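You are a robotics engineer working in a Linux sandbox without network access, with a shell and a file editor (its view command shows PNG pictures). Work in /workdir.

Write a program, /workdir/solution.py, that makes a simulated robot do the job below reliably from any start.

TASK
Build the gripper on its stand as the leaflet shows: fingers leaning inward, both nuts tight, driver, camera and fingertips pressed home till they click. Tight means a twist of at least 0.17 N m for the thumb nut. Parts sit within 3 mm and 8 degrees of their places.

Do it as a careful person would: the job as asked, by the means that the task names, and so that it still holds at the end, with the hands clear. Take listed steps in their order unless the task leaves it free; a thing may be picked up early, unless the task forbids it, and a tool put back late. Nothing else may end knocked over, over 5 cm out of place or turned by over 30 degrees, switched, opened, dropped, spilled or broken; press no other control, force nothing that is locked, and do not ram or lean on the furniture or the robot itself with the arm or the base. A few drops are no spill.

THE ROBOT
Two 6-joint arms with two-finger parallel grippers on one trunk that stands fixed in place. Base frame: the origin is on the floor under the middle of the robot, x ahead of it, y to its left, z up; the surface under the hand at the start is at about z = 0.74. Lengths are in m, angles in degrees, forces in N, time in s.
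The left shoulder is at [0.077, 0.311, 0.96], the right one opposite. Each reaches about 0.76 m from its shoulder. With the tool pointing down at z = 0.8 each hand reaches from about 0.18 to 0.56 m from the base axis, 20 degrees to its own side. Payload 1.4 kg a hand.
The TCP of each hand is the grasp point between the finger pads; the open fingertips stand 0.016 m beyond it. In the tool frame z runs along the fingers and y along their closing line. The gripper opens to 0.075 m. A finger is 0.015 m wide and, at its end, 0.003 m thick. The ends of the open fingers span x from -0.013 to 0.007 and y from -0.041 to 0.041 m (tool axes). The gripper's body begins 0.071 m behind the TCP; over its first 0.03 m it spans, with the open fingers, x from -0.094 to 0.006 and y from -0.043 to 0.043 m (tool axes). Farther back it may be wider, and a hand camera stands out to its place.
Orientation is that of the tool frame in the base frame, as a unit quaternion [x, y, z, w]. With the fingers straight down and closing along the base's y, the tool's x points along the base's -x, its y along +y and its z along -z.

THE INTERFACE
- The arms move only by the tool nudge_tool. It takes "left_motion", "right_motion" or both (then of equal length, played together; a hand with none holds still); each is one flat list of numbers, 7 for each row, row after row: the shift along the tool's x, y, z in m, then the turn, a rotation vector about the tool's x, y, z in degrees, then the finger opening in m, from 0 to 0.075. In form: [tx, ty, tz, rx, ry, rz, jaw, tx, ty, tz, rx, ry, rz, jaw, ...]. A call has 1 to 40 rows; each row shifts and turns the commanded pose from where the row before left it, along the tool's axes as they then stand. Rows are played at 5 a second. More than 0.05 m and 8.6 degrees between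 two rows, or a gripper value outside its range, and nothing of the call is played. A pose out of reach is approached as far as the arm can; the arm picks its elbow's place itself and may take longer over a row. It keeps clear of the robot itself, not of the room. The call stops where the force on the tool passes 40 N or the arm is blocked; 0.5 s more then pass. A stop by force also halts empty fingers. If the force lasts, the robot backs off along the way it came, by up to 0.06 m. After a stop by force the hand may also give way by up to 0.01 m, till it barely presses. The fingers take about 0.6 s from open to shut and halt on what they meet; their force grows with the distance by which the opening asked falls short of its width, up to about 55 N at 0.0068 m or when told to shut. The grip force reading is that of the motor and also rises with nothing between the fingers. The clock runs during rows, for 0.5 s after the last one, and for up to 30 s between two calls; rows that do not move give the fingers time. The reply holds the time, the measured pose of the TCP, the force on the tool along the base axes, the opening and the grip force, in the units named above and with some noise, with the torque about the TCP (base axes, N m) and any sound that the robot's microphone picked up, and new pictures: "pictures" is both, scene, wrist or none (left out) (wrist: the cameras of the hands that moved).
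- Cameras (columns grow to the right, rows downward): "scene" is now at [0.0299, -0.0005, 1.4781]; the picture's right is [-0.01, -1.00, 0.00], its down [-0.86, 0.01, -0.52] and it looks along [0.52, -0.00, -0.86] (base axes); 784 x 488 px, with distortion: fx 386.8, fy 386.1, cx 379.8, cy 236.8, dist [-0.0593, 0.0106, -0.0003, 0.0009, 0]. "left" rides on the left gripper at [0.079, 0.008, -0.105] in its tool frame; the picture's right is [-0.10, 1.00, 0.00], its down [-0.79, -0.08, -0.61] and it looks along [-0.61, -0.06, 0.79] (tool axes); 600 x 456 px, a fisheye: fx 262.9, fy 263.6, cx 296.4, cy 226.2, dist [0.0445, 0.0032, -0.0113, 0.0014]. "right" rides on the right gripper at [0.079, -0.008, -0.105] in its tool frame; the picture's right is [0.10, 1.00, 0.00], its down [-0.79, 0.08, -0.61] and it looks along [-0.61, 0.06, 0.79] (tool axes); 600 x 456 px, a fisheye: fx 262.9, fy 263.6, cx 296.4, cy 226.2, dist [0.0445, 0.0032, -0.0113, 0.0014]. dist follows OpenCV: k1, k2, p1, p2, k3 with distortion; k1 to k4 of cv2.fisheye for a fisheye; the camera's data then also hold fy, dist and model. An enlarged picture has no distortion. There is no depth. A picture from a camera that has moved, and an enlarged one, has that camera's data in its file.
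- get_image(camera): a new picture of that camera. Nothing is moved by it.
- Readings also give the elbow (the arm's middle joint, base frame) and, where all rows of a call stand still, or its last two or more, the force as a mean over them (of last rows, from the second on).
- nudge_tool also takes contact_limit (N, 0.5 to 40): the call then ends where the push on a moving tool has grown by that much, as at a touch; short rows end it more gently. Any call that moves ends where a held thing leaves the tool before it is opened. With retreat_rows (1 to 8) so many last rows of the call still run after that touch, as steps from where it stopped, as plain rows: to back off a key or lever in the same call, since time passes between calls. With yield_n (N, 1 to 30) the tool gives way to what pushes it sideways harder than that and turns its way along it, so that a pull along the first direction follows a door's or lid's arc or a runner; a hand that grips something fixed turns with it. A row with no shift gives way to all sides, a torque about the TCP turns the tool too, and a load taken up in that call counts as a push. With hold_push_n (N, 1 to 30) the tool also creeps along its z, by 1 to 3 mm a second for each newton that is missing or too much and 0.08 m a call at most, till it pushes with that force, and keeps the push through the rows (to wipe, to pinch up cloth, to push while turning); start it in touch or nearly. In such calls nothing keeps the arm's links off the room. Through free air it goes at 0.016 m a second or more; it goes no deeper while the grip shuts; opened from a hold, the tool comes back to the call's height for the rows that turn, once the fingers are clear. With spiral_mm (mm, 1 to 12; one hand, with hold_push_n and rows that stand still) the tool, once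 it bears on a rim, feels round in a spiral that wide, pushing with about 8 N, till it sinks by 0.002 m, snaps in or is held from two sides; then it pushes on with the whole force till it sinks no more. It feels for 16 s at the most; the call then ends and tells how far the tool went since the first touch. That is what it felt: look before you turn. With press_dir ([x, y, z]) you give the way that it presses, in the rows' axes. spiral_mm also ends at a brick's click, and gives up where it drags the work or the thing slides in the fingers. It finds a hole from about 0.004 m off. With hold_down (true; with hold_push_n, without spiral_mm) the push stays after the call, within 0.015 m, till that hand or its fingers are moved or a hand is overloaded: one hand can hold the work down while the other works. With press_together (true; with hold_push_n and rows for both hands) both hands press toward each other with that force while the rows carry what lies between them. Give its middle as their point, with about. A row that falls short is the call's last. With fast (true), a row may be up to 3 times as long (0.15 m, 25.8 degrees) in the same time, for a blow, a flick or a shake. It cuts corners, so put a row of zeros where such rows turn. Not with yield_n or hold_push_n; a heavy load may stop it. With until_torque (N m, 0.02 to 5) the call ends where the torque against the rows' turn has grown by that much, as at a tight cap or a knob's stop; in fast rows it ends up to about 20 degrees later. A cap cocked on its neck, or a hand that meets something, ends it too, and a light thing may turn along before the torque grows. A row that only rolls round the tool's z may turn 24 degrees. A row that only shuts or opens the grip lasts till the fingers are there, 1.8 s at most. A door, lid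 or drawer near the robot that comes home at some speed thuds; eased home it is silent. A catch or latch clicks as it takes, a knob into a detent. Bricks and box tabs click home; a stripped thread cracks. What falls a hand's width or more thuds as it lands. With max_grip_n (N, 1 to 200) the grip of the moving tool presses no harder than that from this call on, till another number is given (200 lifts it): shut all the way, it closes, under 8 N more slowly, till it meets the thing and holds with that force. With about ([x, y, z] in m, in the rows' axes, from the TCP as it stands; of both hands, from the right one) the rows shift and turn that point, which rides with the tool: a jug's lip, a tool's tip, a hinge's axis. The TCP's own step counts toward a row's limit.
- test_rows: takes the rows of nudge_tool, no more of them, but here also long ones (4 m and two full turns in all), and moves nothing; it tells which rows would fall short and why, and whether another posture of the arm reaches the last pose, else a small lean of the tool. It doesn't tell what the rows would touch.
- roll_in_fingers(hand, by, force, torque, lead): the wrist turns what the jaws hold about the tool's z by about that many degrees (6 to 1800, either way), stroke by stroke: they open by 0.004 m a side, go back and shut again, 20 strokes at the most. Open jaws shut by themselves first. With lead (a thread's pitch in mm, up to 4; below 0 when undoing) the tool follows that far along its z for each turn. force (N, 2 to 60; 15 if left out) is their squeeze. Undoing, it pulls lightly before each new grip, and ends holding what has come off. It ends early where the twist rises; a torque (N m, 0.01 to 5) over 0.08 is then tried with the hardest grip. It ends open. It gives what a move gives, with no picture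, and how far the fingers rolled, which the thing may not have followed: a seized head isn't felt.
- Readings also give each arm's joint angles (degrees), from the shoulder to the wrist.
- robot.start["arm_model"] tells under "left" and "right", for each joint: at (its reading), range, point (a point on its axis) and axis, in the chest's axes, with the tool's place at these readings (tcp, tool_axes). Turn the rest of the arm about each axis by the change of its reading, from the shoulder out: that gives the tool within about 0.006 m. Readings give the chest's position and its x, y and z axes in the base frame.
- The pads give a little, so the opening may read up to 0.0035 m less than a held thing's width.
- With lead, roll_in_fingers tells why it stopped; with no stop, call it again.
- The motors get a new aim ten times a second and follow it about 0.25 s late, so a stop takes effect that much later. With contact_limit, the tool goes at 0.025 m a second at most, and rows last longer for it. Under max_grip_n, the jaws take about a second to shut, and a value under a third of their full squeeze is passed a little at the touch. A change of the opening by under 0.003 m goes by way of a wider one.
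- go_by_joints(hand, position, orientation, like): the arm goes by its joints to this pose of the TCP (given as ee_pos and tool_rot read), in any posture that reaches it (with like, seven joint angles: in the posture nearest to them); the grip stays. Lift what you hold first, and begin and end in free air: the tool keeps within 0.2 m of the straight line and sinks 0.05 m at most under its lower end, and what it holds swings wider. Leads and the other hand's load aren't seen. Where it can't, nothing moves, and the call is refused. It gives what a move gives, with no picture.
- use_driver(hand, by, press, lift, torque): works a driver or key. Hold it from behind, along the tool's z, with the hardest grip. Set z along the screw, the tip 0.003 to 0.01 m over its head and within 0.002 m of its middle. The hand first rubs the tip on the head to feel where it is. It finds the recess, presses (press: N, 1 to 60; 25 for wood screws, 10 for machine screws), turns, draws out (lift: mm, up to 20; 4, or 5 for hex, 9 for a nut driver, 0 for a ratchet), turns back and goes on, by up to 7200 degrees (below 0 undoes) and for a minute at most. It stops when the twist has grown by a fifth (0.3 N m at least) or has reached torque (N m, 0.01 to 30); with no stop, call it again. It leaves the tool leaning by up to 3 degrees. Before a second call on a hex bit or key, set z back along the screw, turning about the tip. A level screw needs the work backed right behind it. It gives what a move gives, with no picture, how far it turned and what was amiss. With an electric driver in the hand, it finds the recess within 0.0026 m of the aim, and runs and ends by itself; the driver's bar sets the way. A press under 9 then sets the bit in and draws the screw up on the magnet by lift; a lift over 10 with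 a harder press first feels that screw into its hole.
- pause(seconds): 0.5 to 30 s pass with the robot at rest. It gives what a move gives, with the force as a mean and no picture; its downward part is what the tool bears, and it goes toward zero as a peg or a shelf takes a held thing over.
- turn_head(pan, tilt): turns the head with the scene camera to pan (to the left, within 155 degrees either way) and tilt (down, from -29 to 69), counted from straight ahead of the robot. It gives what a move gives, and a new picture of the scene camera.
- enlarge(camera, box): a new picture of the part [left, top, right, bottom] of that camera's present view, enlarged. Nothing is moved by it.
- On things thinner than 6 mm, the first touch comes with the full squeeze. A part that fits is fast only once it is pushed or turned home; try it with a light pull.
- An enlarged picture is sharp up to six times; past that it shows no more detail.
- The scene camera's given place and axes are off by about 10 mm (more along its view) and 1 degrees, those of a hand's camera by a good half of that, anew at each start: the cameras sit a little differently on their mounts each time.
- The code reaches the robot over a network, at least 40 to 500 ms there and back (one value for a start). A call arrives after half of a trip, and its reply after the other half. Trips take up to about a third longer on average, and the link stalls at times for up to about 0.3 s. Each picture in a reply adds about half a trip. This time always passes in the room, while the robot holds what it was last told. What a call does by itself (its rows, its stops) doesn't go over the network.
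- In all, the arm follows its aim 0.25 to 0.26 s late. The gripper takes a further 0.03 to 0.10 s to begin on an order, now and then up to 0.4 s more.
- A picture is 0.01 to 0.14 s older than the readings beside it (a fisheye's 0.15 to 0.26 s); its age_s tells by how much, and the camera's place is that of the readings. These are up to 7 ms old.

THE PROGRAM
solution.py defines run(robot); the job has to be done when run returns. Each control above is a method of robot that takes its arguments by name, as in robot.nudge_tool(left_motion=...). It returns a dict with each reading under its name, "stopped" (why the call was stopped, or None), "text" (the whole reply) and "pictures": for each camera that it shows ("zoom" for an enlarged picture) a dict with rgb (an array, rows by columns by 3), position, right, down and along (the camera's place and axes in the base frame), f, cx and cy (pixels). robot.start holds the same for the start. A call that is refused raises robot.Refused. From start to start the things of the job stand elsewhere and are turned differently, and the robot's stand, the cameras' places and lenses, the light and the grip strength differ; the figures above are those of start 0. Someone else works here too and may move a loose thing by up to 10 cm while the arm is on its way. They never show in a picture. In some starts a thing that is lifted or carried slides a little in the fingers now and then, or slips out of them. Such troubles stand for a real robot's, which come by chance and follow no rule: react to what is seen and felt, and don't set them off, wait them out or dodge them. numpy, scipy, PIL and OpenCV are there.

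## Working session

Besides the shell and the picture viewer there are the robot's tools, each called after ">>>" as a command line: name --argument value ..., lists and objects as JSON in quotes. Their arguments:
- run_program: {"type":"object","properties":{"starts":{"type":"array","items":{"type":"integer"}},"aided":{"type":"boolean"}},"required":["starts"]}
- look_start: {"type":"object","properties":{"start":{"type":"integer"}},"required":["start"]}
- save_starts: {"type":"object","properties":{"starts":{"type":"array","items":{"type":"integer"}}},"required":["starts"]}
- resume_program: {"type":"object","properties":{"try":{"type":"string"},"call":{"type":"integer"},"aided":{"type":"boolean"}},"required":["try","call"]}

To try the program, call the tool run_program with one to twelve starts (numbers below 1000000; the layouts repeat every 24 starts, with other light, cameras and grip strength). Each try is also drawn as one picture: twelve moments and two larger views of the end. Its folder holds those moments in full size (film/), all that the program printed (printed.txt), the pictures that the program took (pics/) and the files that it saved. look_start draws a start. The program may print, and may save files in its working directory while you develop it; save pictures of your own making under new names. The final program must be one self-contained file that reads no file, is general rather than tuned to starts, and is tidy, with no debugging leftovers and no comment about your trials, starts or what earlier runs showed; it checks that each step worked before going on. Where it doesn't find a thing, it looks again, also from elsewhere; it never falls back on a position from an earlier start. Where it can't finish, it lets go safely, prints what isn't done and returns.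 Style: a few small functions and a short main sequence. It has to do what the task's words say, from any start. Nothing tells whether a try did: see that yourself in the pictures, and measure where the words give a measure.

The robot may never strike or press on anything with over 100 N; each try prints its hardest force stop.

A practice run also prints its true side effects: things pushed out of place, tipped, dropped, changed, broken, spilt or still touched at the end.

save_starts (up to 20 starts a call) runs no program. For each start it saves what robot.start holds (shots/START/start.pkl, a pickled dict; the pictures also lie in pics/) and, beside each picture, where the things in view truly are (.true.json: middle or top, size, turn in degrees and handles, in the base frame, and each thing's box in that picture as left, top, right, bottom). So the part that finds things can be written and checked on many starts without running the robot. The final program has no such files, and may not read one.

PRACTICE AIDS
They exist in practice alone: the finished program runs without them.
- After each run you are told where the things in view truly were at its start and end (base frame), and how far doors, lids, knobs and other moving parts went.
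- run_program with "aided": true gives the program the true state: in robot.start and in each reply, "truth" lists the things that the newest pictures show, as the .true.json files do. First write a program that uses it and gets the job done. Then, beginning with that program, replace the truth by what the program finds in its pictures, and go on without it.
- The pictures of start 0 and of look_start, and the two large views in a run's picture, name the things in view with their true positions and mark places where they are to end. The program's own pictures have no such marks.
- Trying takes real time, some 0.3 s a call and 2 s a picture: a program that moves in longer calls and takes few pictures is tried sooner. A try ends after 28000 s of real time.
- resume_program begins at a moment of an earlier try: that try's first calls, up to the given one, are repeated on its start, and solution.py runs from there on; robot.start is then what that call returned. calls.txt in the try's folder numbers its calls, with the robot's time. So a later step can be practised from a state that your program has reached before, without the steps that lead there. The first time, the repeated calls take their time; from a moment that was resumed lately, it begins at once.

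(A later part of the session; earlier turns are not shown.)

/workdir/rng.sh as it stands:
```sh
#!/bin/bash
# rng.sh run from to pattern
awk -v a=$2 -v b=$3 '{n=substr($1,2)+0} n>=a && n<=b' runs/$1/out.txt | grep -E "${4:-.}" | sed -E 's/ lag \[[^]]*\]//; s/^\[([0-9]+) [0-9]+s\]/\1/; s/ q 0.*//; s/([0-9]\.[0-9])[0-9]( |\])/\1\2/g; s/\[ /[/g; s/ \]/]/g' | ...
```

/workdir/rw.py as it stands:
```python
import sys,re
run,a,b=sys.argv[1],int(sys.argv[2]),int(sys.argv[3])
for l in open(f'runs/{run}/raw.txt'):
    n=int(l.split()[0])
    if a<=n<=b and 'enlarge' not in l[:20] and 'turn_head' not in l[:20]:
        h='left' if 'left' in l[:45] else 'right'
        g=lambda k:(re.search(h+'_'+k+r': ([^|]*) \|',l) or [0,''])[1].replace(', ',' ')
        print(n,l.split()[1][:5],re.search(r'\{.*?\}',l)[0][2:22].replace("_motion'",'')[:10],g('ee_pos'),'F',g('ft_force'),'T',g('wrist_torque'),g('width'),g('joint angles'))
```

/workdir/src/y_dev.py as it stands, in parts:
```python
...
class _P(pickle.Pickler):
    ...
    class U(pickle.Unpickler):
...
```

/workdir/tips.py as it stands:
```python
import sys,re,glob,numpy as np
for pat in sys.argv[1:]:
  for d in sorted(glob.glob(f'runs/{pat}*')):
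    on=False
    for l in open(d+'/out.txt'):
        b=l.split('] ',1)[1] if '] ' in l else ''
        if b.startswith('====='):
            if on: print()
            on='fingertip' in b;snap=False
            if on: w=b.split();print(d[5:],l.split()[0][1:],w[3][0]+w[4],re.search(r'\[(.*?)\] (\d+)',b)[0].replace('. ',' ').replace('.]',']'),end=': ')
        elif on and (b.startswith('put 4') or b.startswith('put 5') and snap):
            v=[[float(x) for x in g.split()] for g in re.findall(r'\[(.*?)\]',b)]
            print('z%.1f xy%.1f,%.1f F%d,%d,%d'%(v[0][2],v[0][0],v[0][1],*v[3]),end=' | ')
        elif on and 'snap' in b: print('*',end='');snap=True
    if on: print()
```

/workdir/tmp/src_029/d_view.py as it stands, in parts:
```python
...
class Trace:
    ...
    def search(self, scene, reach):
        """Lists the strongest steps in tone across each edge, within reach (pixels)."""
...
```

```bash
cd /workdir && grep "fix " runs/031_start87/out.txt | awk '{n=substr($1,2)+0} n>=564 && n<=594 {print $1,$4,$6,$7}' | tr '\n' ';'; python tips.py 031 | cut -c1-200
```

```text
[564 199 zoom 0.75;[566 200 zoom 0.78;[568 201 zoom 0.77;[570 202 zoom 0.75;[572 203 zoom 0.76;[574 204 zoom 0.75;[576 205 zoom 0.75;[578 206 zoom 0.73;[580 207 zoom 0.74;[582 208 zoom 0.74;[584 209 zoom 0.73;[586 210 zoom 0.73;[588 211 zoom 0.72;[591 212 zoom 0.70;031_start72 655 l38 [ 0 0 14] 15: z6.5 xy2.8,0.9 F-8,5,0 | z4.8 xy1.4,1.9 F5,-3,7 | z3.2 xy0.1,1.9 F4,-1,8 | z3.0 xy0.0,0.9 F-5,5,7 | *z-0.5 xy-0.8,0.0 F-4,4,7 | 
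031_start72 692 l30 [ 0 0 14] 15: z6.3 xy3.8,-0.1 F0,0,2 | z5.4 xy2.0,-1.1 F-4,2,0 | z3.8 xy1.8,-1.6 F4,-3,8 | z3.6 xy1.5,-1.4 F-3,1,5 | z2.1 xy0.3,-0.9 F-5,1,5 | *z-1.0 xy-0.9,-0.3 F-6,1,7 | 
031_start84 529 r26 [ 0 0 14] 15: z6.4 xy2.0,1.0 F3,3,4 | z5.2 xy2.9,1.1 F0,3,7 | z5.0 xy3.0,1.1 F-5,0,7 | z4.5 xy3.2,1.1 F-2,1,9 | z3.9 xy2.9,1.2 F1,3,13 | z3.4 xy2.2,1.1 F-5,0,12 | *z-0.3 xy-1.1,0.5
031_start84 563 r30 [ 0 0 14] 15: z9.0 xy1.0,-0.6 F6,4,3 | z8.2 xy0.6,-0.7 F2,2,3 | z6.0 xy-0.7,-0.7 F0,0,3 | z3.5 xy-0.9,-1.5 F3,2,8 | z3.3 xy-0.7,-1.6 F0,0,10 | z0.8 xy-0.6,-1.1 F-1,-2,7 | *z-1.4 xy
031_start85 539 r10 [ 0 0 14] 21: z5.5 xy1.2,0.3 F1,0,6 | z4.4 xy1.0,0.7 F0,0,6 | z2.1 xy0.6,-0.3 F-6,-1,1 | *z-0.6 xy-0.2,-0.6 F4,3,9 | 
031_start85 570 r18 [ 0 0 14] 15: z4.3 xy0.3,-0.6 F-5,-4,2 | z3.5 xy0.2,-0.6 F4,1,9 | z1.2 xy-0.1,-0.8 F2,1,8 | *z-0.4 xy-0.7,-0.8 F0,0,10 | 
031_start86 478 r38 [ 0 0 14] 15: z8.9 xy3.5,0.5 F3,5,3 | z6.1 xy2.4,0.5 F5,7,5 | z3.9 xy2.3,0.9 F3,5,8 | z3.9 xy1.9,0.8 F-4,-4,5 | z1.4 xy2.1,1.0 F2,3,9 | *z-1.0 xy0.8,0.8 F0,3,14 | 
031_start86 511 r30 [ 0 0 14] 15: 
031_start86 524 l22 [ 0 0 14] 15: z7.6 xy2.1,-0.4 F4,-2,4 | z4.8 xy1.8,-0.5 F4,-3,6 | z3.1 xy1.5,-0.6 F4,-3,7 | z2.7 xy1.4,-0.8 F4,-3,9 | z2.6 xy1.1,-0.8 F-5,2,6 | *z-1.0 xy-0.4,-0.8 F3,-3,11 | 
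031_start87 525 l34 [ 0 0 14] 21: z8.2 xy0.3,0.1 F8,-2,4 | z5.1 xy-0.2,-0.2 F6,-1,4 | z3.5 xy0.3,-0.3 F-8,4,1 | z3.3 xy0.4,-0.4 F-7,4,7 | *z-0.7 xy-0.0,0.7 F-2,2,8 | 
031_start87 557 l26 [ 0 0 14] 15: z5.1 xy5.2,-0.8 F-4,2,1 | z4.8 xy4.4,-1.4 F4,-3,7 | z4.3 xy3.0,-1.6 F3,-4,7 | z3.8 xy1.8,-0.8 F0,-1,6 | z3.2 xy0.9,-0.5 F0,-2,8 | z0.3 xy-0.1,-0.5 F-3,0,7 | z-1.0 xy-
031_start87 594 l26 [ 0 0 14] 15: z-0.2 xy1.9,-1.1 F5,-3,5 | z-0.5 xy1.3,-1.5 F2,-2,9 | z-0.5 xy1.1,-1.2 F1,-2,11 | z-0.6 xy1.2,-1.1 F0,-2,13 | z-0.8 xy1.4,-0.8 F0,-4,16 | z-0.8 xy1.4,-0.6 F0,-3,18 | 
031_start87 623 l26 [ 0 0 14] 15: z-0.0 xy0.4,-0.0 F-2,2,-1 | z-0.5 xy0.7,-0.5 F5,-4,7 | z-0.7 xy1.1,-0.8 F2,-2,10 | z-0.8 xy1.3,-1.1 F-5,3,9 | z-0.8 xy1.2,-1.0 F-5,2,10 | z-0.8 xy1.2,-0.7 F-5,0,14 | 
031_start87 652 l26 [ 0 0 14] 15: z0.7 xy0.7,-0.4 F0,0,4 | z0.2 xy1.1,-0.6 F3,-3,10 | z0.0 xy0.7,-0.8 F0,-2,12 | z-0.2 xy0.8,-1.1 F1,-2,14 | z-0.3 xy0.8,-1.0 F-1,-2,18 | z-0.4 xy0.8,-1.0 F-3,-1,21 | z
031_start87 681 l26 [ 0 0 14] 15: z0.4 xy1.2,-0.8 F-8,5,-1 | z-0.6 xy0.6,-1.1 F4,-3,9 | z-0.6 xy0.6,-1.1 F-7,3,7 | z-0.7 xy0.8,-1.1 F-7,2,10 | z-0.9 xy0.9,-1.0 F0,-3,17 | z-0.9 xy1.0,-0.9 F-6,0,16 | z
031_start87 710 l26 [ 0 0 14] 15: z-0.5 xy1.2,-0.9 F-4,3,-1 | z-0.8 xy1.2,-1.0 F4,-4,8 | z-0.8 xy1.2,-1.1 F0,-2,8 | z-1.0 xy1.4,-1.1 F1,-2,13 | z-1.0 xy1.3,-0.9 F-3,0,12 | z-1.0 xy1.2,-0.8 F0,-3,16 | 
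031_start87 741 l26 [ 0 0 14] 15: z-0.3 xy1.7,-1.1 F4,-3,8 | z-0.6 xy1.9,-1.1 F2,-4,11 | z-0.6 xy1.7,-0.9 F-7,1,10 | z-0.6 xy1.2,-0.8 F-1,-2,15 | z-0.7 xy1.0,-0.9 F-1,-3,18 | z-0.7 xy0.9,-0.9 F0,-2,19
031_start87 770 l26 [ 0 0 14] 15: z0.0 xy0.3,0.5 F3,-3,5 | z-0.4 xy0.8,-0.3 F-4,2,4 | z-0.7 xy0.6,-0.9 F2,-3,13 | z-0.8 xy0.8,-0.9 F1,-2,15 | z-0.7 xy0.8,-0.8 F-6,0,14 | z-0.8 xy0.8,-0.5 F-2,-3,18 | z
031_start87 801 l34 [ 0 0 14] 21: z0.1 xy-0.1,0.0 F7,-1,3 | z-0.2 xy-0.0,-0.5 F6,-2,7 | z-0.2 xy0.0,-0.7 F1,0,7 | z-0.4 xy0.1,-1.3 F4,0,11 | z-0.5 xy0.3,-1.6 F-3,2,9 | z-0.7 xy0.7,-2.2 F-5,1,13 | z-0.
031_start87 830 l34 [ 0 0 14] 21: z3.2 xy1.5,1.3 F0,-1,0 | z0.7 xy-0.1,0.9 F8,-2,3 | z0.2 xy-0.1,0.1 F5,-1,8 | z-0.0 xy0.3,-0.9 F-7,3,5 | z-0.4 xy0.6,-1.9 F-1,2,11 | z-0.6 xy0.9,-2.5 F2,0,16 | z-0.5 x
031_start87 860 l34 [ 0 0 14] 21: z1.1 xy0.2,1.6 F7,-1,3 | z0.6 xy0.7,0.1 F2,0,5 | z0.2 xy0.8,-0.8 F6,0,9 | z0.2 xy0.9,-1.2 F-5,1,9 | z0.0 xy1.2,-1.5 F-5,1,11 | z-0.2 xy1.3,-2.1 F-4,2,14 | z-0.5 xy1.3
031_start87 889 l34 [ 0 0 14] 21: z0.6 xy0.8,1.6 F4,0,8 | z0.2 xy1.4,-0.0 F4,2,11 | z-0.0 xy1.3,-0.8 F5,1,12 | z-0.1 xy1.2,-1.1 F3,0,13 | z-0.2 xy1.4,-1.7 F-4,3,13 | z-0.3 xy1.3,-2.0 F-1,2,17 | z-0.5 
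031_start87 918 l34 [ 0 0 14] 21: z0.3 xy2.2,-2.6 F-2,1,0 | z0.1 xy1.5,-2.7 F7,-2,5 | z0.1 xy0.8,-2.6 F6,-3,6 | z0.4 xy0.5,-0.9 F-2,0,4 | z0.1 xy0.9,-0.9 F-6,0,7 | z-0.0 xy0.9,-1.1 F-6,0,9 | z-0.2 xy1
031_start87 948 l34 [ 0 0 14] 21: z-0.1 xy2.1,-1.2 F7,-1,4 | z-0.1 xy1.1,-1.4 F2,0,5 | z-0.2 xy0.9,-1.6 F-1,0,6 | z-0.1 xy0.8,-1.8 F0,0,9 | z-0.3 xy0.9,-2.0 F-4,0,10 | z-0.3 xy1.0,-1.9 F-6,0,12 | z-0.
031_start87 976 l34 [ 0 0 14] 21: z4.0 xy1.9,-0.8 F-6,1,-2 | z0.5 xy0.5,-0.6 F0,0,-1 | z-0.9 xy0.1,-0.5 F4,-2,3 | z-1.2 xy0.3,-1.5 F5,-1,9 | z-1.3 xy0.6,-1.8 F3,-2,11 | z-1.3 xy0.7,-1.9 F3,-1,14 | z-1
031_start87 1004 l30 [ 0 0 14] 21: z0.5 xy1.3,-0.2 F4,-1,-1 | z-0.2 xy0.7,-0.5 F-3,1,0 | z-0.5 xy0.8,-1.1 F6,0,9 | z-0.5 xy0.9,-1.1 F3,0,9 | z-0.8 xy1.0,-1.7 F1,0,13 | z-0.8 xy0.8,-2.2 F2,0,15 | z-0.7
031_start87 1033 l20 [ 0 0 14] 21: z1.0 xy0.8,-1.6 F3,0,4 | z0.6 xy1.0,-2.5 F5,0,8 | z0.6 xy1.0,-2.8 F4,-1,9 | z0.5 xy1.0,-2.8 F-1,0,9 | z0.6 xy0.9,-2.2 F0,-1,11 | z0.6 xy0.5,-1.8 F2,-1,14 | z0.6 xy0.
031_start87 1062 l20 [ 0 0 14] 21: z0.8 xy-0.2,0.5 F1,0,2 | z0.4 xy1.6,-0.8 F-7,3,2 | z-0.1 xy1.6,-2.4 F7,0,8 | z-0.2 xy1.4,-3.0 F5,-1,9 | z-0.1 xy1.2,-2.9 F-1,0,11 | z-0.2 xy1.2,-2.8 F-4,1,10 | z0.1 
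031_start87 1092 l20 [ 0 0 14] 21: z2.4 xy1.5,-1.8 F-8,2,0 | z0.3 xy1.4,-1.3 F4,0,5 | z0.3 xy0.9,-1.3 F2,0,7 | z0.1 xy0.9,-1.8 F4,0,11 | z0.1 xy0.8,-2.0 F3,-1,12 | z-0.0 xy0.7,-2.2 F-1,0,12 | z-0.0 xy
031_start87 1120 l20 [ 0 0 14] 21: z0.5 xy1.3,-1.1 F5,0,5 | z0.5 xy1.4,-0.9 F-7,3,1 | z0.1 xy0.9,-2.1 F-5,2,4 | z-0.1 xy0.9,-2.3 F-6,2,6 | z-0.2 xy1.0,-2.6 F3,0,13 | z-0.1 xy0.8,-2.4 F-4,1,10 | z-0.1 
031_start87 1149 l20 [ 0 0 14] 21: z2.4 xy2.4,-1.2 F7,-1,5 | z2.1 xy2.1,-1.3 F6,0,7 | z2.0 xy2.0,-1.7 F4,-1,9 | z1.8 xy1.7,-1.8 F2,0,7 | z1.6 xy1.4,-1.8 F0,0,11 | z1.5 xy1.3,-1.8 F2,0,14 | z1.5 xy0.9,
031_start87 1177 l20 [ 0 0 14] 21: z2.0 xy1.4,-1.1 F6,-2,4 | z1.7 xy1.2,-1.3 F6,-1,6 | z1.5 xy1.2,-1.7 F0,1,6 | z1.2 xy1.1,-2.2 F4,0,11 | z1.2 xy1.0,-2.2 F-4,1,8 | z0.9 xy0.8,-2.5 F3,0,14 | z1.0 xy0.1
031_start87 1207 l20 [ 0 0 14] 21: z0.9 xy1.3,0.3 F-4,0,1 | z0.2 xy1.4,-1.7 F1,0,2 | z0.2 xy1.0,-1.3 F-1,1,4 | z0.0 xy0.8,-2.0 F0,0,8 | z-0.0 xy0.7,-2.2 F-2,0,9 | z-0.1 xy0.7,-2.4 F-5,0,9 | z-0.1 xy0.
031_start87 1235 l20 [ 0 0 14] 21: z0.8 xy0.5,-0.3 F-2,0,2 | z0.5 xy0.7,-1.1 F0,0,8 | z0.5 xy1.1,-1.6 F-5,2,6 | z0.3 xy1.3,-2.0 F0,0,9 | z0.4 xy1.3,-2.0 F-5,0,10 | z0.3 xy1.0,-2.1 F-3,1,11 | z0.2 xy0.
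031_start87 1265 r46 [ 0 0 14] 15: z1.8 xy-2.4,3.7 F-1,0,6 | z0.9 xy-0.2,1.2 F-2,2,11 | z0.9 xy-0.1,1.0 F-8,-2,12 | z0.4 xy3.0,-2.4 F-10,-4,13 | z0.2 xy2.6,-3.5 F-6,-3,11 | z-0.2 xy1.2,-2.9 F-6,-4,12 
031_start87 1295 r46 [ 0 0 14] 15: z-0.2 xy1.6,-2.6 F0,1,4 | z-0.3 xy-0.1,-1.1 F3,5,6 | z-0.3 xy-0.2,-0.8 F-5,-6,4 | z-0.4 xy0.2,-0.9 F-4,-4,7 | z-0.5 xy0.3,-0.8 F0,1,13 | z-0.5 xy0.3,-0.6 F0,-2,14 | 
031_start87 1325 r46 [ 0 0 14] 15: z0.2 xy2.0,-0.3 F0,2,2 | z-0.2 xy0.8,-0.4 F3,4,7 | z-0.3 xy0.6,-0.6 F0,1,7 | z-0.3 xy0.4,-0.8 F-5,-5,8 | z-0.4 xy0.3,-0.7 F-5,-5,11 | z-0.6 xy0.1,-0.8 F-1,0,16 | z-0
031_start87 1354 r42 [ 0 0 14] 15: z0.1 xy1.4,-0.7 F-4,-3,0 | z-0.4 xy0.3,-1.1 F3,3,6 | z-0.6 xy0.1,-1.3 F1,2,9 | z-0.5 xy0.0,-1.2 F0,1,10 | z-0.5 xy-0.2,-0.8 F-4,-6,11 | z-0.6 xy0.0,-1.0 F-5,-6,14 | 
031_start87 1382 r46 [ 0 0 14] 15: z0.2 xy0.9,0.2 F0,2,6 | z0.2 xy0.9,-0.1 F-6,-6,6 | z0.1 xy1.1,-0.5 F-2,0,11 | z-0.1 xy0.9,-0.4 F-5,-5,11 | z-0.2 xy0.7,-0.7 F0,0,15 | z-0.2 xy0.7,-0.7 F-5,-4,16 | z-
031_start87 1410 r42 [ 0 0 14] 15: z1.4 xy-1.1,0.5 F0,0,2 | z0.6 xy-0.6,0.1 F-6,-6,4 | z0.3 xy-0.1,-0.7 F0,2,13 | z0.3 xy-0.1,-0.5 F-2,0,14 | z0.1 xy0.0,-1.0 F-5,-3,13 | z0.2 xy-0.4,-0.4 F-2,-1,18 | z
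031_start87 1440 r42 [ 0 0 14] 15: z4.8 xy-0.3,-0.1 F1,1,2 | z-0.0 xy-2.0,-0.4 F6,7,3 | z-0.3 xy-1.6,-0.6 F-3,-3,4 | z-0.4 xy-1.0,-1.2 F-4,-4,7 | z-0.6 xy-0.3,-1.6 F-4,-4,12 | z-0.6 xy-0.1,-1.6 F-6,-5
031_start87 1469 r46 [ 0 0 14] 15: z0.2 xy0.4,0.0 F0,1,3 | z-0.2 xy1.0,-1.2 F1,3,8 | z-0.3 xy0.7,-1.2 F-1,0,11 | z-0.3 xy0.6,-1.3 F-5,-6,9 | z-0.4 xy0.6,-1.4 F-5,-6,13 | z-0.5 xy0.6,-1.4 F0,0,17 | z-0
031_start87 1498 l46 [ 0 0 14] 15: z0.6 xy-0.1,-0.6 F-4,2,2 | z-0.0 xy1.4,-0.7 F-1,-1,7 | z-0.2 xy1.8,-0.9 F0,-2,13 | z-0.3 xy2.0,-0.9 F-3,-2,15 | z-0.3 xy2.2,-0.8 F-6,-1,16 | z-0.4 xy1.8,-0.7 F-3,-2,
031_start87 1527 r50 [ 0 0 14] 21: z-0.3 xy-0.1,0.7 F-8,-6,1 | z-0.7 xy-0.1,0.5 F6,0,9 | z-0.7 xy-0.2,0.4 F-7,-4,6 | z-0.8 xy0.1,0.4 F-3,-4,12 | z-1.0 xy0.2,0.2 F-3,-5,13 | z-1.0 xy0.6,0.1 F1,-2,16 | 
031_start87 1555 r50 [ 0 0 14] 21: z-0.1 xy0.8,-0.3 F6,1,6 | z-0.2 xy0.9,-0.2 F2,-1,9 | z-0.2 xy1.4,0.1 F-7,-6,9 | z-0.3 xy1.2,-0.0 F2,-2,13 | z-0.4 xy0.8,-0.3 F3,-1,16 | z-0.5 xy0.8,-0.3 F-4,-7,16 | 
031_start87 1584 r50 [ 0 0 14] 21: z0.8 xy-0.7,-1.1 F-9,-4,-2 | z0.1 xy-0.2,-0.9 F3,0,6 | z0.1 xy0.4,-0.7 F-7,-7,8 | z0.0 xy0.6,-0.5 F3,-2,13 | z0.0 xy0.8,-0.5 F3,-3,16 | z0.0 xy0.7,-0.5 F2,-4,17 | z-
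031_start87 1613 r50 [ 0 0 14] 21: z3.7 xy1.1,-1.1 F0,0,2 | z-0.2 xy-1.4,-1.8 F5,1,5 | z-0.4 xy-0.1,-1.2 F4,-1,9 | z-0.2 xy0.5,-0.7 F1,-4,13 | z-0.2 xy0.5,-0.5 F0,-5,15 | z-0.2 xy0.3,-0.5 F-3,-7,17 | 
031_start87 1643 r50 [ 0 0 14] 21: z0.7 xy-0.8,-0.1 F5,2,1 | z-0.8 xy-0.5,-0.9 F6,2,4 | z-1.1 xy0.0,-0.9 F5,0,9 | z-1.1 xy0.3,-1.0 F2,-2,10 | z-1.1 xy0.8,-0.8 F-5,-7,11 | z-1.1 xy0.8,-0.6 F1,-3,18 | z
031_start87 1672 r50 [ 0 0 14] 21: z-0.5 xy0.3,0.3 F7,1,5 | z-0.7 xy0.5,0.2 F4,1,9 | z-0.7 xy0.6,0.1 F1,-1,9 | z-0.8 xy0.5,0.1 F4,-1,12 | z-0.8 xy0.4,0.1 F-4,-5,13 | z-0.9 xy0.7,0.1 F-4,-6,16 | z-1.0 
031_start87 1702 r50 [ 0 0 14] 21: z4.5 xy0.6,-0.7 F-9,-5,-1 | z-0.3 xy-1.0,-1.5 F-1,0,1 | z-1.0 xy-0.3,-1.3 F5,1,9 | z-1.1 xy0.6,-0.9 F-6,-6,8 | z-1.1 xy0.8,-0.8 F-4,-6,13 | z-1.2 xy0.5,-0.6 F2,-3,17
031_start87 1733 l54 [ 0 0 14] 21: z-0.3 xy1.7,-1.0 F4,0,4 | z-0.3 xy1.6,-1.9 F5,0,6 | z-0.2 xy1.0,-1.8 F4,0,8 | z-0.1 xy0.7,-1.5 F-5,0,6 | z-0.5 xy0.2,-1.4 F3,0,11 | z-0.5 xy0.1,-1.1 F-2,0,11 | z-0.5
031_start87 1761 l54 [ 0 0 14] 21: z-0.0 xy1.6,-2.1 F-5,0,0 | z-0.1 xy1.2,-1.8 F0,0,3 | z-0.3 xy1.1,-1.9 F4,-1,6 | z-0.2 xy0.3,-1.1 F-3,0,6 | z-0.2 xy0.3,-1.4 F-6,0,6 | z-0.3 xy0.6,-1.4 F0,0,10 | z-0.
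031_start87 1790 l46 [ 0 0 14] 15: z0.1 xy-0.2,-0.6 F0,-1,2 | z-0.5 xy2.0,-0.7 F1,-2,8 | z-0.5 xy2.2,-0.5 F-1,-2,12 | z-0.5 xy1.9,-0.5 F-4,0,9 | z-0.5 xy1.6,-0.4 F-1,-3,14 | z-0.5 xy1.6,-0.4 F-2,-1,15
031_start87 1820 l46 [ 0 0 14] 15: z0.1 xy-0.5,-0.4 F0,0,5 | z-0.4 xy0.8,-1.2 F0,0,9 | z-0.4 xy1.0,-1.1 F-2,-1,11 | z-0.4 xy1.3,-0.9 F-7,0,11 | z-0.4 xy1.6,-0.7 F-6,0,15 | z-0.4 xy1.5,-0.6 F-8,0,17 | 
031_start87 1849 l46 [ 0 0 14] 15: z0.1 xy-0.3,-2.2 F-3,1,6 | z-0.6 xy3.4,-0.8 F-3,-2,12 | z-0.4 xy2.4,-0.6 F-8,2,10 | z-0.3 xy2.1,-0.2 F-5,-2,13 | z-0.3 xy1.8,-0.2 F-2,-1,13 | z-0.4 xy1.3,-0.7 F-1,0,
031_start87 1878 l50 [ 0 0 14] 15: z-0.4 xy2.4,-0.6 F-2,0,3 | z-0.5 xy2.1,-1.0 F1,-3,6 | z-0.6 xy2.0,-0.9 F0,-1,9 | z-0.5 xy1.7,-0.7 F0,-2,10 | z-0.5 xy1.6,-0.6 F-2,-1,9 | z-0.5 xy1.4,-0.4 F0,-3,12 | 
031_start87 1907 l46 [ 0 0 14] 15: z-0.2 xy3.3,-0.1 F-4,1,4 | z-0.4 xy2.8,-0.8 F0,-2,8 | z-0.3 xy1.8,-0.9 F3,-2,7 | z-0.3 xy1.6,-0.9 F0,0,7 | z-0.3 xy1.4,-0.8 F-2,-1,10 | z-0.3 xy1.5,-0.6 F-3,0,12 | z
031_start87 1936 l46 [ 0 0 14] 15: z-0.6 xy4.3,-0.9 F0,-1,7 | z-0.4 xy2.7,-0.9 F0,-3,7 | z-0.3 xy2.2,-0.9 F0,0,8 | z-0.3 xy1.4,-0.8 F-1,0,8 | z-0.4 xy1.5,-0.7 F-1,-1,11 | z-0.5 xy1.5,-0.6 F-1,-2,14 | 
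031_start87 1966 l18 [ 0 0 14] 15: z4.9 xy0.9,0.3 F-4,1,0 | z-0.2 xy-0.4,0.3 F8,-3,4 | z-0.7 xy0.2,-0.9 F5,-1,8 | z-0.8 xy0.6,-1.1 F3,-2,11 | z-1.0 xy0.8,-1.2 F2,-1,15 | z-1.0 xy1.0,-1.1 F-1,-2,16 | z
031_start87 1996 l50 [ 0 0 14] 21: z-0.5 xy3.0,-3.9 F6,1,5 | z-0.2 xy1.4,-2.1 F6,0,6 | z-0.1 xy0.8,-2.0 F-1,0,6 | z0.0 xy0.0,-0.3 F-5,-1,6 | z-0.2 xy0.2,-1.4 F2,0,9 | z-0.3 xy0.5,-1.4 F0,-1,12 | z-0.3
031_start87 2025 l50 [ 0 0 14] 21: z-0.3 xy1.2,-1.8 F1,0,5 | z-0.3 xy1.2,-1.8 F4,1,8 | z-0.2 xy0.7,-1.8 F0,0,7 | z-0.3 xy0.9,-1.8 F1,0,9 | z-0.4 xy0.8,-1.6 F-4,0,10 | z-0.6 xy1.1,-2.1 F1,0,14 | z-0.8 
031_start87 2053 l50 [ 0 0 14] 21: z1.6 xy2.1,-3.4 F4,0,3 | z-0.1 xy0.3,-2.0 F6,-1,4 | z0.0 xy0.3,-1.6 F0,-1,4 | z-0.2 xy0.3,-2.0 F4,-1,8 | z-0.1 xy0.4,-1.1 F-5,-1,8 | z-0.2 xy0.7,-1.6 F1,-1,12 | z-0.
031_start87 2083 l54 [ 0 0 14] 21: z0.9 xy1.4,-0.7 F-9,0,0 | z0.1 xy0.4,-1.8 F6,0,4 | z-0.1 xy0.1,-1.3 F2,0,6 | z0.0 xy-0.0,-1.6 F0,0,8 | z-0.1 xy0.2,-1.3 F-5,0,9 | z-0.2 xy0.2,-1.6 F2,0,13 | z-0.1 xy
031_start87 2111 l54 [ 0 0 14] 21: z-0.2 xy3.1,-2.3 F2,1,3 | z-0.1 xy1.8,-2.4 F2,0,5 | z-0.1 xy1.1,-1.5 F4,0,7 | z0.1 xy0.1,-0.5 F-6,0,5 | z-0.1 xy-0.2,-0.3 F-3,-1,8 | z-0.2 xy0.6,-0.7 F-1,0,13 | z-0.
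031_start87 2139 l54 [ 0 0 14] 21: z0.3 xy1.4,1.4 F-8,1,0 | z-0.3 xy1.9,-0.5 F0,1,6 | z-0.5 xy1.6,-1.5 F3,1,8 | z-0.5 xy1.1,-1.6 F2,0,9 | z-0.5 xy0.8,-1.9 F-4,0,8 | z-0.8 xy0.8,-2.5 F-1,0,13 | z-0.3 x
031_start87 2169 l54 [ 0 0 14] 21: z0.1 xy1.1,1.6 F-8,0,0 | z-0.4 xy1.7,-1.5 F4,0,6 | z-0.3 xy1.6,-2.1 F4,1,9 | z-0.3 xy1.1,-1.4 F-4,0,9 | z-0.3 xy1.1,-1.8 F0,0,10 | z-0.4 xy0.7,-1.7 F3,0,13 | z-0.4 x
031_start87 2198 l20 [ 0 0 14] 21: z0.7 xy0.5,-1.7 F7,0,5 | z0.7 xy0.5,-0.9 F-7,0,2 | z0.4 xy0.9,-1.5 F-3,1,6 | z0.2 xy1.1,-2.0 F5,-1,11 | z0.3 xy0.9,-1.9 F-4,0,9 | z0.3 xy0.7,-1.9 F4,0,15 | z0.2 xy0.
031_start87 2227 l18 [ 0 0 14] 15: z1.2 xy-1.7,0.7 F2,-1,-1 | z0.7 xy-1.5,0.7 F4,-2,4 | z0.6 xy-1.1,0.6 F0,0,5 | z0.3 xy-0.5,0.1 F-6,3,4 | z0.1 xy0.1,-0.5 F-1,1,9 | z-0.2 xy0.5,-0.8 F-1,0,12 | z-0.4 x
031_start87 2257 l10 [ 0 0 14] 21: z1.2 xy1.1,-1.1 F-2,1,2 | z1.0 xy0.9,-1.6 F0,0,6 | z0.8 xy0.9,-2.2 F5,-1,11 | z0.8 xy0.9,-2.2 F-5,3,9 | z0.6 xy0.8,-2.4 F-6,2,11 | z0.6 xy0.7,-2.2 F1,0,17 | z0.5 xy0
031_start87 2286 l10 [ 0 0 14] 21: z0.9 xy-0.1,-1.0 F3,-1,1 | z0.8 xy0.0,-1.0 F-8,3,0 | z0.4 xy0.6,-1.5 F-4,1,5 | z0.4 xy0.9,-1.6 F0,0,7 | z0.2 xy0.9,-1.8 F-1,0,9 | z0.3 xy1.1,-1.4 F-5,0,11 | z0.1 xy0
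031_start87 2315 l18 [ 0 0 14] 15: z2.6 xy0.4,1.1 F-6,2,-2 | z0.1 xy-0.3,0.7 F5,-2,1 | z-0.3 xy0.9,-1.4 F2,0,2 | z-0.7 xy1.0,-1.7 F5,-3,8 | z-0.7 xy1.1,-1.7 F-3,1,7 | z-0.8 xy1.1,-1.4 F0,0,11 | z-0.8 
031_start87 2343 l10 [ 0 0 14] 21: z0.5 xy2.2,-1.6 F-8,2,0 | z-0.2 xy0.7,-2.1 F6,-1,7 | z-0.3 xy0.3,-2.2 F4,-1,10 | z-0.2 xy0.4,-2.1 F-4,0,7 | z-0.2 xy0.7,-1.9 F3,-1,14 | z-0.1 xy0.8,-1.4 F-4,1,13 | z
031_start87 2374 l10 [ 0 0 14] 21: z0.5 xy1.7,0.6 F1,0,1 | z0.3 xy0.4,0.4 F6,-1,5 | z0.1 xy0.3,-0.5 F6,0,6 | z-0.2 xy0.3,-1.1 F5,-2,8 | z-0.4 xy0.1,-1.4 F4,0,11 | z-0.3 xy0.3,-1.7 F-5,1,8 | z-0.6 xy0.
031_start87 2405 l20 [ 0 0 14] 21: z1.8 xy2.3,-0.5 F7,-1,3 | z1.5 xy1.9,-0.8 F7,-2,5 | z1.4 xy1.6,-1.2 F6,0,6 | z1.2 xy1.5,-1.2 F0,0,7 | z1.1 xy1.2,-1.4 F5,-1,11 | z0.9 xy1.2,-1.8 F3,0,13 | z0.9 xy1.1
031_start88 467 r30 [ 0 0 14] 15: z2.6 xy0.3,0.4 F6,6,1 | z-1.9 xy-3.1,0.4 F-1,-1,-1 | z-4.8 xy-3.8,0.8 F-5,-4,0 | z-10.6 xy-1.8,0.8 F-5,-3,-1 | z-21.4 xy-6.5,0.9 F3,1,1 | z-33.1 xy-7.4,1.1 F-4,-2,0 |
031_start88 525 r42 [ 0 0 14] 15: 
031_start88 537 l42 [ 0 0 14] 15: 
031_start88 548 r50 [ 0 0 14] 21: 
031_start88 562 l50 [ 0 0 14] 21: z4.7 xy0.2,2.0 F3,0,0 | z-1.9 xy-2.1,2.3 F0,1,0 | z-10.1 xy0.9,-0.7 F-10,3,0 | z-24.6 xy-6.4,-0.1 F4,0,0 | z-28.2 xy-5.8,0.5 F0,3,9 | z-26.5 xy2.6,-14.4 F-4,2,12 | z-
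031_start90 579 r30 [ 0 0 14] 15: z7.8 xy4.1,2.2 F-6,-1,0 | z4.8 xy2.4,0.5 F1,2,2 | z3.6 xy1.8,-0.3 F5,4,6 | z2.8 xy1.5,-0.6 F1,1,6 | z2.3 xy1.2,-0.3 F-6,0,7 | *z-1.4 xy-0.5,-0.1 F2,1,10 | 
031_start90 616 r34 [ 0 0 14] 15: z6.4 xy2.0,-2.4 F5,4,8 | z5.3 xy1.4,-2.8 F4,3,10 | z5.1 xy1.0,-2.9 F-3,-2,9 | z4.4 xy0.7,-2.5 F-7,-5,10 | z3.7 xy0.4,-1.2 F-5,-5,12 | *z-0.2 xy-1.4,1.3 F2,0,17 | 
031_start91 524 r22 [ 0 0 14] 15: z8.1 xy2.2,0.7 F1,0,2 | z4.3 xy1.4,0.5 F-5,-2,1 | z3.1 xy1.4,0.4 F4,3,7 | *z-0.3 xy0.4,0.3 F3,2,7 | 
031_start91 553 l30 [ 0 0 14] 15: 
031_start91 565 r22 [ 0 0 14] 15: z7.8 xy0.8,-0.6 F4,1,3 | z4.6 xy0.3,-1.8 F-8,-4,1 | z3.6 xy0.5,-1.6 F-4,-1,5 | z0.6 xy0.2,-1.5 F-5,-3,5 | *z-1.5 xy-0.2,-1.2 F2,1,13 | 
031_start93 503 l22 [ 0 0 14] 15: z6.5 xy-0.1,0.8 F-6,6,0 | z4.5 xy0.5,0.7 F3,-1,8 | *z1.0 xy-0.3,-0.5 F4,-2,8 | 
031_start93 535 l18 [ 0 0 14] 21: 
031_start93 545 l18 [ 0 0 14] 15: z4.9 xy2.9,-1.5 F-5,2,3 | z4.8 xy2.5,-2.1 F-6,2,3 | z4.2 xy2.3,-2.1 F-3,0,8 | z3.6 xy1.3,-1.3 F2,-4,10 | *z1.2 xy-0.3,0.3 F-1,0,10 | 
031_start94 640 r26 [ 0 0 14] 15: z6.5 xy1.9,1.1 F5,3,3 | z3.9 xy2.6,1.2 F-6,-4,-1 | z3.8 xy2.1,1.1 F0,1,6 | z3.0 xy2.0,0.4 F-6,-2,5 | *z-0.9 xy0.2,-0.3 F4,5,9 | 
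031_start94 670 l38 [ 0 0 14] 15: z5.3 xy4.6,-0.0 F-5,5,0 | z4.6 xy5.1,-1.2 F5,-5,6 | z4.5 xy4.4,-1.5 F5,-4,8 | z4.0 xy1.5,-0.7 F-4,3,4 | z2.5 xy-0.1,0.1 F-4,1,7 | *z-1.3 xy-2.5,-0.1 F-2,2,9 | 
031_start95 571 r22 [ 0 0 14] 15: z5.3 xy3.9,1.8 F-4,-4,3 | z4.4 xy4.2,2.3 F4,3,8 | z3.5 xy1.6,0.0 F4,6,8 | z3.2 xy1.1,-0.3 F-1,1,6 | z3.0 xy0.9,-0.4 F-1,1,9 | *z-0.6 xy-0.8,-0.5 F3,3,12 | 
031_start95 608 r30 [ 0 0 14] 21: z6.1 xy0.1,0.3 F6,3,5 | z4.1 xy0.1,-0.1 F0,0,7 | z3.6 xy0.7,-0.3 F-6,-4,6 | *z-0.1 xy-0.1,-0.1 F-1,-1,7 | 
031_start96 724 l38 [ 0 0 14] 15: z7.9 xy0.8,0.8 F-8,6,0 | z6.5 xy-0.2,-0.0 F-1,1,3 | z4.2 xy-0.1,0.4 F-2,2,4 | z3.2 xy-0.4,1.2 F1,-1,10 | *z-0.5 xy-0.8,1.4 F-6,4,7 | 
031_start96 767 l30 [ 0 0 14] 15: z8.4 xy1.7,-0.3 F-1,0,0 | z6.4 xy0.8,-0.4 F0,0,1 | z3.7 xy1.4,-0.4 F3,-2,7 | z3.2 xy1.7,-0.6 F2,-2,8 | z2.4 xy2.0,-0.8 F-3,2,8 | *z-1.3 xy0.1,-0.5 F-3,0,9 | 
```

```bash
cd /workdir && N=26 W=130 ./rng.sh 031_start72 672 790 "=====|gauge|TROUBLE|SEAT|left to"; cat > t40.py <<'E'
import glob,re,numpy as np
Q=[];C=[]
for d in sorted(glob.glob('runs/0[23]*')):
    if d<'runs/027' or d.endswith('031_start88'): continue
    kind=None;prev=None
    for l in open(d+'/out.txt'):
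        if '=====' in l: kind=l.split()[3]
        if ' seat finger ' in l and kind=='fingertip': Q.append(float(l.split()[4]))
        m=re.search(r'put ([123])',l)
        if m:
            v=[np.array(x.split(),float) for x in re.findall(r'\[([^\]]*)\]',l)[1:]];cur=(m[1],v[0][2],v[3][2])
            if cur[0]=='3' and prev[0]=='2': C.append((kind,prev[1],prev[2],cur[1]-prev[1]))
            prev=cur
print(len(Q),np.sort(Q)[:12])
for k in sorted(set(c[0] for c in C)):
    print(k,' '.join(f'{c[2]:.0f}/{c[3]:.0f}' for c in sorted(C,key=lambda c:c[2]) if c[0]==k))
E
python t40.py
```

```text
686 SEAT [-2.0 1. 0.1] [-1.3 -0.9 0.5] b 50 F [0. -1. -3.5]
689 gauge 0.8 113.1 [0.7 0.7 0.0] [0.2 -2.7 -0.9]
689 gauge 0.8 164.0 [1.9 -0.4 0.0] [0.3 -0.0 -0.9]
692 gauge 0.8 178.3 [0.6 0.7 0.0] [0. -2.7 -1.1]
692 gauge 0.9 165.4 [1.9 -0.4 0.0] [0.2 -0.1 -0.8]
692 ===== fingertip True left 30 [0. 0. 14.] 15.0 4.5 skew 0.00
723 SEAT [-0.4 -0.3 0.3] [0.3 0.2 0.3] b 46 F [-6. 3.5 -3.1]
726 gauge 0.8 180.6 [0.5 0.7 0.0] [-0.0 -3.9 -0.9]
726 gauge 0.9 104.5 [2.4 -0.5 0.0] [-0.0 -0.8 -0.6]
729 gauge 0.8 180.6 [0.5 0.7 0.0] [-0.0 -3.9 -0.9]
729 gauge 0.9 179.4 [2.4 -0.5 0.0] [0.1 -0.6 -0.6]
729 ===== camera True left 42 [0. 0. 20.] 44.0 3.4 skew 0.00
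749 SEAT [0.0 0.0 -0.0] [0.2 -0.3 -0.1] b 88 F [0.3 -1.5 -3.6]
752 gauge 0.8 182.2 [0.6 0.7 0.0] [-0.0 -3.9 -0.8]
752 gauge 0.9 179.9 [2.3 -0.5 0.0] [0.1 -0.6 -0.7]
754 gauge 0.8 180.6 [0.5 0.7 0.0] [-0.0 -3.9 -0.9]
754 gauge 0.9 176.8 [2.4 -0.5 0.0] [0.1 -0.6 -0.7]
754 ===== shift True left 20 [-2. 0. 32.] 3.2 -3.92
762 left to go -3.4 [-10.5 2.7 1.]
764 left to go -1.2 [-13. 4.2 0.1]
766 left to go 0.1 [-11. 3.8 1.1]
771 gauge 0.8 174.1 [0.4 0.7 0.0] [-0.1 -4.0 -0.9]
771 gauge 0.4 3.0 [-0.9 -1.0 0.0] [-0.6 -4.0 -0.2]
771 ===== shift True left 38 [-12. 0. 63.5] 4.2 -3.93
772 TROUBLE the hand does not get round the finger
775 gauge 0.8 173.5 [0.4 0.7 0.0] [-0.1 -4.0 -0.9]
335 [0.   0.   0.   0.   0.   0.59 0.62 0.64 0.68 0.69 0.69 0.7 ]
camera 2/-0 4/-0 4/-6 5/0 5/-0 5/-0 6/0 6/-4 6/-8 7/-6 7/-0 7/-7 8/-8 8/-7
channel -0/2 0/-2 0/-1 0/-2 0/-5 0/-6 0/-2 0/-3 1/-7 1/-2 1/0 1/-1 1/-7 1/-8 1/-5 1/-6 1/-3 1/-3 1/-2 1/1 1/-3 2/-1 2/-2 2/-2 2/-0 2/-0 2/-1 3/-1 3/-5 3/-7 3/-0 3/-1 4/0 4/-7 4/-1 4/0 4/-3 5/-1 5/-1 5/-1 5/-6 5/-0 5/-8 6/-1 6/-2 6/1 6/-4 7/-7 7/-5 7/-6 8/-6 9/-8 12/0 13/-0 14/0 14/0 17/0 18/0
cover -0/-4 0/-3 0/-1 0/-1 1/-2 1/-7 1/-6 1/-1 1/-4 1/-2 1/-6 1/-5 1/-3 2/-1 2/-5 2/-4 2/-5 2/-3 2/-4 2/-1 2/-2 2/-2 2/-2 2/-1 2/-4 2/-1 2/-2 2/-1 2/-2 2/-7 2/-5 3/-1 4/0 4/-1 4/-1 4/-2 4/0 5/-3 6/-3 7/-4 7/-1 7/-2 8/-2 8/0 9/-3 9/0 10/-0 10/0 11/0 11/-5 12/0 12/-1 12/-0 13/0 15/-2
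driver 3/-6 3/-0 3/-0 4/0 4/0 12/0
finger -2/-2 -2/-5 0/-5 0/-3 1/-3 1/1 1/-1 1/-2 2/-2 2/-4 2/0 2/-1 2/0 2/1 2/2 2/-4 2/-1 2/-5 2/-7 2/-2 2/-5 2/-0 2/-5 2/-5 2/-6 2/-3 2/-5 3/0 3/-2 3/-4 3/-4 3/-1 4/-0 4/2 6/-7 7/-0 7/-2 7/-6 7/-0 8/-0 10/-0 14/-7
fingertip -2/-1 -1/-3 -1/-1 -0/-3 0/-1 0/-3 1/-2 1/-2 2/-3 2/-2 2/-3 2/0 2/-3 3/-3 3/-3 3/-0 3/-3 3/0 3/2 4/-4 4/-2 4/-2 4/1 4/-1 6/-0
motor 2/-4
nut -1/-3 -0/-2 2/-6 2/-1 2/-6 2/-6 3/0 3/-2 9/-0
pinion -1/-0 0/-7 1/-0 1/-3 2/-3 2/-3 2/-6 2/-8 3/-1 8/-8
slider 0/-2 1/-2 2/-2 2/-3 2/-1 2/-9 2/-0 2/-0 3/-1 3/-5 3/-0 3/-1 4/-0 4/-7 4/-0 4/-4 5/-0 6/-0 6/-0 7/-5 7/1 7/-5 7/-6 7/-7 7/0 8/0 8/-6 8/-6 8/-7 8/1 8/-6 9/0 9/-6 9/-6 9/-6 10/-6 10/-7 10/0 10/-0 11/0
```

```bash
cd /workdir && N=14 W=170 ./rng.sh 031_start72 754 790 "=====|gauge|TROUBLE|riders|pick 1"; grep -n " seat finger 0.00" runs/0[23]*/out.txt | grep -v "runs/02[0-6]" | cut -c1-120 | head -6; sed -n '/^class Fit/,$p' src/d_view.py; python rw.py 031_start72 759 767 | cut -c1-150
```

```text
754 gauge 0.8 180.6 [0.5 0.7 0.0] [-0.0 -3.9 -0.9]
754 gauge 0.9 176.8 [2.4 -0.5 0.0] [0.1 -0.6 -0.7]
754 riders 261 0.8 fr-34.8 fr+31.4 fp-26.5 fp+21.1 sr-20.2 sr+19.0 true fr-34.7 fr+31.3 fp-26.7 fp+21.3 sr-19.7 sr+18.3
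754 ===== shift True left 20 [-2. 0. 32.] 3.2 -3.92
756 pick 1 [1.1 0.0 6.4] [-0.5 -0.0 -0.3] b 38 F [-8.3 1.1 -0.6]
757 pick 1 [-4.8 0.5 -0.1] [0.0 -0.2 0.8] b 41 F [-0.8 -0.1 1.8]
758 pick 1 [0.2 0.5 0.7] [0.0 -0.2 0.6] b 36 F [-0.3 -0.6 2.]
771 gauge 0.8 174.1 [0.4 0.7 0.0] [-0.1 -4.0 -0.9]
771 gauge 0.4 3.0 [-0.9 -1.0 0.0] [-0.6 -4.0 -0.2]
771 riders 270 0.8 fr-34.8 fr+31.3 fp-26.5 fp+20.9 sr-20.2 sr+18.9 true fr-30.0 fr+31.0 fp-19.0 fp+21.0 sr-17.0 sr+18.0
771 ===== shift True left 38 [-12. 0. 63.5] 4.2 -3.93
772 TROUBLE the hand does not get round the finger
775 gauge 0.8 173.5 [0.4 0.7 0.0] [-0.1 -4.0 -0.9]
775 gauge 0.4 11.4 [-1.0 -1.0 0.0] [-0.6 -4.0 -0.7]
runs/028_start15/out.txt:678:[597 1649s] seat finger 0.00 [0. 0. 0.] [0. 0. 0.] 0.00 -inf
runs/028_start15/out.txt:682:[599 1655s] seat finger 0.00 [0. 0. 0.] [0. 0. 0.] 0.00 -inf
runs/028_start15/out.txt:686:[602 1659s] seat finger 0.00 [0. 0. 0.] [0. 0. 0.] 0.00 -inf
runs/028_start15/out.txt:690:[604 1661s] seat finger 0.00 [0. 0. 0.] [0. 0. 0.] 0.00 -inf
runs/028_start15/out.txt:699:[608 1672s] seat finger 0.00 [0. 0. 0.] [0. 0. 0.] 0.00 -inf
class Fit:
    """Finds the numbers x for which the scenes of layout(x), one for each view, fit the pictures.

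    doubt is how far each number may be from zero; reach is how far off (pixels) the edges may lie at first,
    after a search by plain shifts of up to sweep pixels."""

    def __init__(self, views, layout, doubt, reach=6.0, sweep=0.0, start=None):
        self.views, self.layout, self.doubt = views, layout, np.asarray(doubt, float)
        self.x = np.zeros(len(doubt)) if start is None else np.array(start, float)
        self.quality, self.support, self.spread = 0.0, -np.inf, np.diag(self.doubt ** 2)
        if not self.retrace():
            return
        if sweep:
            shifts = [t.best_shift(s, sweep)[0] for t, s in zip(self.traces, layout(self.x))]
            for _ in range(2):
                self.improve([(t.normal @ by - t.moved(s), np.full(len(t.normal), 2 / len(t.normal)))
                              for t, s, by in zip(self.traces, layout(self.x), shifts)], max(1.0, sweep / 16))
            if not self.retrace():
                return
        while reach > 2.5:
            self.settle(reach, 2)
            reach *= 0.6
        if self.retrace():
            self.settle(2.5, 3)
            self.settle(1.8, 4)
            agree = np.concatenate([abs(t.match(s, 0.8)[0]) < 0.8 for t, s in zip(self.traces, layout(self.x))])
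            self.quality, self.support = agree.sum() / max(len(agree), 40), (agree - 0.45).sum()

    def retrace(self):
        self.traces = [Trace(view, scene) for view, scene in zip(self.views, self.layout(self.x))]
        return all(len(trace.owner) >= 8 for trace in self.traces)

    def settle(self, reach, rounds):
        for trace, scene in zip(self.traces, self.layout(self.x)):
            trace.search(scene, reach)
        for _ in range(rounds):
            self.improve([t.match(s, reach / 2.5) for t, s in zip(self.traces, self.layout(self.x))], reach / 1.5)

    def improve(self, matches, noise):
        def moved(x):
            return np.concatenate([t.moved(s) for t, s in zip(self.traces, self.layout(x))])

        here = moved(self.x)
        slopes = np.column_stack([(moved(self.x + 1e-3 * step) - here) * 1e3 for step in np.diag(self.doubt)])
        off, trust = (np.concatenate(column) for column in zip(*matches))
        weighted = slopes.T * trust / noise ** 2
        spread = np.linalg.inv(weighted @ slopes + np.eye(len(self.x)))
        self.x = self.x + self.doubt * (spread @ (weighted @ off - self.x / self.doubt))
        self.spread = spread * np.outer(self.doubt, self.doubt)


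def nudged(frame, x, about=(0, 0, 0)):
    """The frame shifted by x[:3] and turned by x[3:6] about a point, all in its own axes."""
    return frame @ pose(np.add(about, x[:3]), rot(x[3:6])) @ pose(np.negative(about))


def fit_part(view, body, place, hiding, doubt, sweep=0.0, start=None):
    """Fits one body, whose pose in the camera is place(x), looking up to sweep (mm) aside. That pose is the fit's frame.

    Two more numbers take up a turn of the pinion's teeth, and errors in size, which would else be taken for distance."""
    middle = apply(place(np.zeros(len(doubt))), body.middle)
    scale = view.focal[0] * MM / norm(middle)

    def fitted(spin):
        def frame(x):
            return place(x) @ flat(0, 0, 0, spin * (1 + x[-2]))

        fit = Fit([view], lambda x: [[(body, shifted(frame(x), middle * x[-1]), True)] + hiding],
                  [*doubt, 0.5, 0.15 * MM / body.radius], max(4, (0.8 + sweep / 12) * scale), sweep * scale,
                  start and (*start, 0, 0))
        fit.frame = frame(fit.x)
        return fit

    plain = fitted(0)
    if body is BODY["pinion"] and plain.quality < 0.7:
        return better(plain, best_of(map(fitted, (7, -7, 15, -15))))
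    return plain


def better(first, second):
    """The first fit, unless the second is clearly better."""
    return second if second.quality > first.quality + 0.05 and second.support > first.support + 6 else first


def best_of(fits):
    return max(fits, key=lambda fit: fit.quality)
759 nudge left: 2, ' [0.5368 0.0884 0.8789] F [-12.2 2.6 -0.7] T [0.05 -0.02 0.05] 0.0202 [13.4 55.9 0.0 50.9 69.5 70.9 100.9]
761 nudge left: 8} [0.5358 0.0851 0.8792] F [-10.5 2.7 1.0] T [0.05 0.04 -0.01] 0.0202 [13.8 56.0 0.0 50.5 69.7 70.8 100.9]
763 nudge left: 8} [0.5358 0.0824 0.8791] F [-13.0 4.2 0.1] T [-0.04 -0.01 -0.02] 0.0202 [14.1 56.5 0.0 49.7 70.1 70.9 100.9]
765 nudge left: 5} [0.5356 0.0809 0.8794] F [-11.0 3.8 1.1] T [0.1 0.09 -0.04] 0.0202 [14.3 56.6 0.0 49.4 70.3 71.0 101.1]
767 nudge left: 11} [0.5479 0.0766 0.9489] F [4.6 -0.4 2.3] T [-0.01 -0.09 -0.02] 0.0331 [14.4 60.6 0.0 26.2 85.7 71.1 101.4]
```

```bash
cd /workdir && cat > t41.py <<'E'
import glob,re,numpy as np,collections
A=collections.defaultdict(list);B=collections.defaultdict(list);U=[]
for d in sorted(glob.glob('runs/0[23]*')):
    if d<'runs/029' or d.endswith('031_start88'): continue
    kind=None;snap=False;n=0
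    for l in open(d+'/out.txt'):
        if '=====' in l: kind=l.split()[3];snap=False;n=0
        if 'snap' in l: snap=True
        m=re.search(r'put ([45])',l)
        if m:
            v=[np.array(x.split(),float) for x in re.findall(r'\[([^\]]*)\]',l)[1:]]
            if d.endswith('031_start87') and int(l.split()[0][1:])>580: continue
            if snap: A[kind].append(v[0][2])
            elif m[1]=='4':
                B[kind].append(v[0][2]);n+=1
                if n>=7: U.append((d[5:],kind,n,round(v[0][2],1),round(v[3][2])))
for k in A: print(k,len(A[k]),'clicked',np.percentile(A[k],[0,10,50,90,100]).round(1),'unclicked lowest',np.sort(B[k])[:12].round(1))
print(U)
E
python t41.py; grep -c "===== shift" runs/03*/out.txt | sed 's/runs.//; s/_start/./; s/.out.txt//' | tr '\n' ' '; ls runs/031_start88/pics | head -8
```

```text
driver 31 clicked [-0.6 -0.5 -0.1  0.2  0.3] unclicked lowest [1.  1.2 1.2 1.4 1.4]
fingertip 53 clicked [-3.  -1.4 -0.6  0.2  1.3] unclicked lowest [-0.3  0.6  0.8  0.8  1.1  1.2  1.2  1.2  1.4  1.4  2.   2. ]
camera 27 clicked [-1.3 -1.  -0.5 -0.2  0.5] unclicked lowest [0.6 0.7 0.7 0.8]
[('029_start32', 'fingertip', 7, np.float64(1.1), 8)]
030.65:2 030.66:1 030.68:3 030.72:0 030.73:2 030.74:2 030.75:2 030.76:3 030.78:1 030.83:3 031.72:2 031.84:2 031.85:0 031.86:1 031.87:0 031.88:0 031.90:3 031.91:0 031.93:2 031.94:1 031.95:3 031.96:2 000_left.json
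000_left.png
000_right.json
000_right.png
000_scene.json
000_scene.png
007_scene.json
007_scene.png
```

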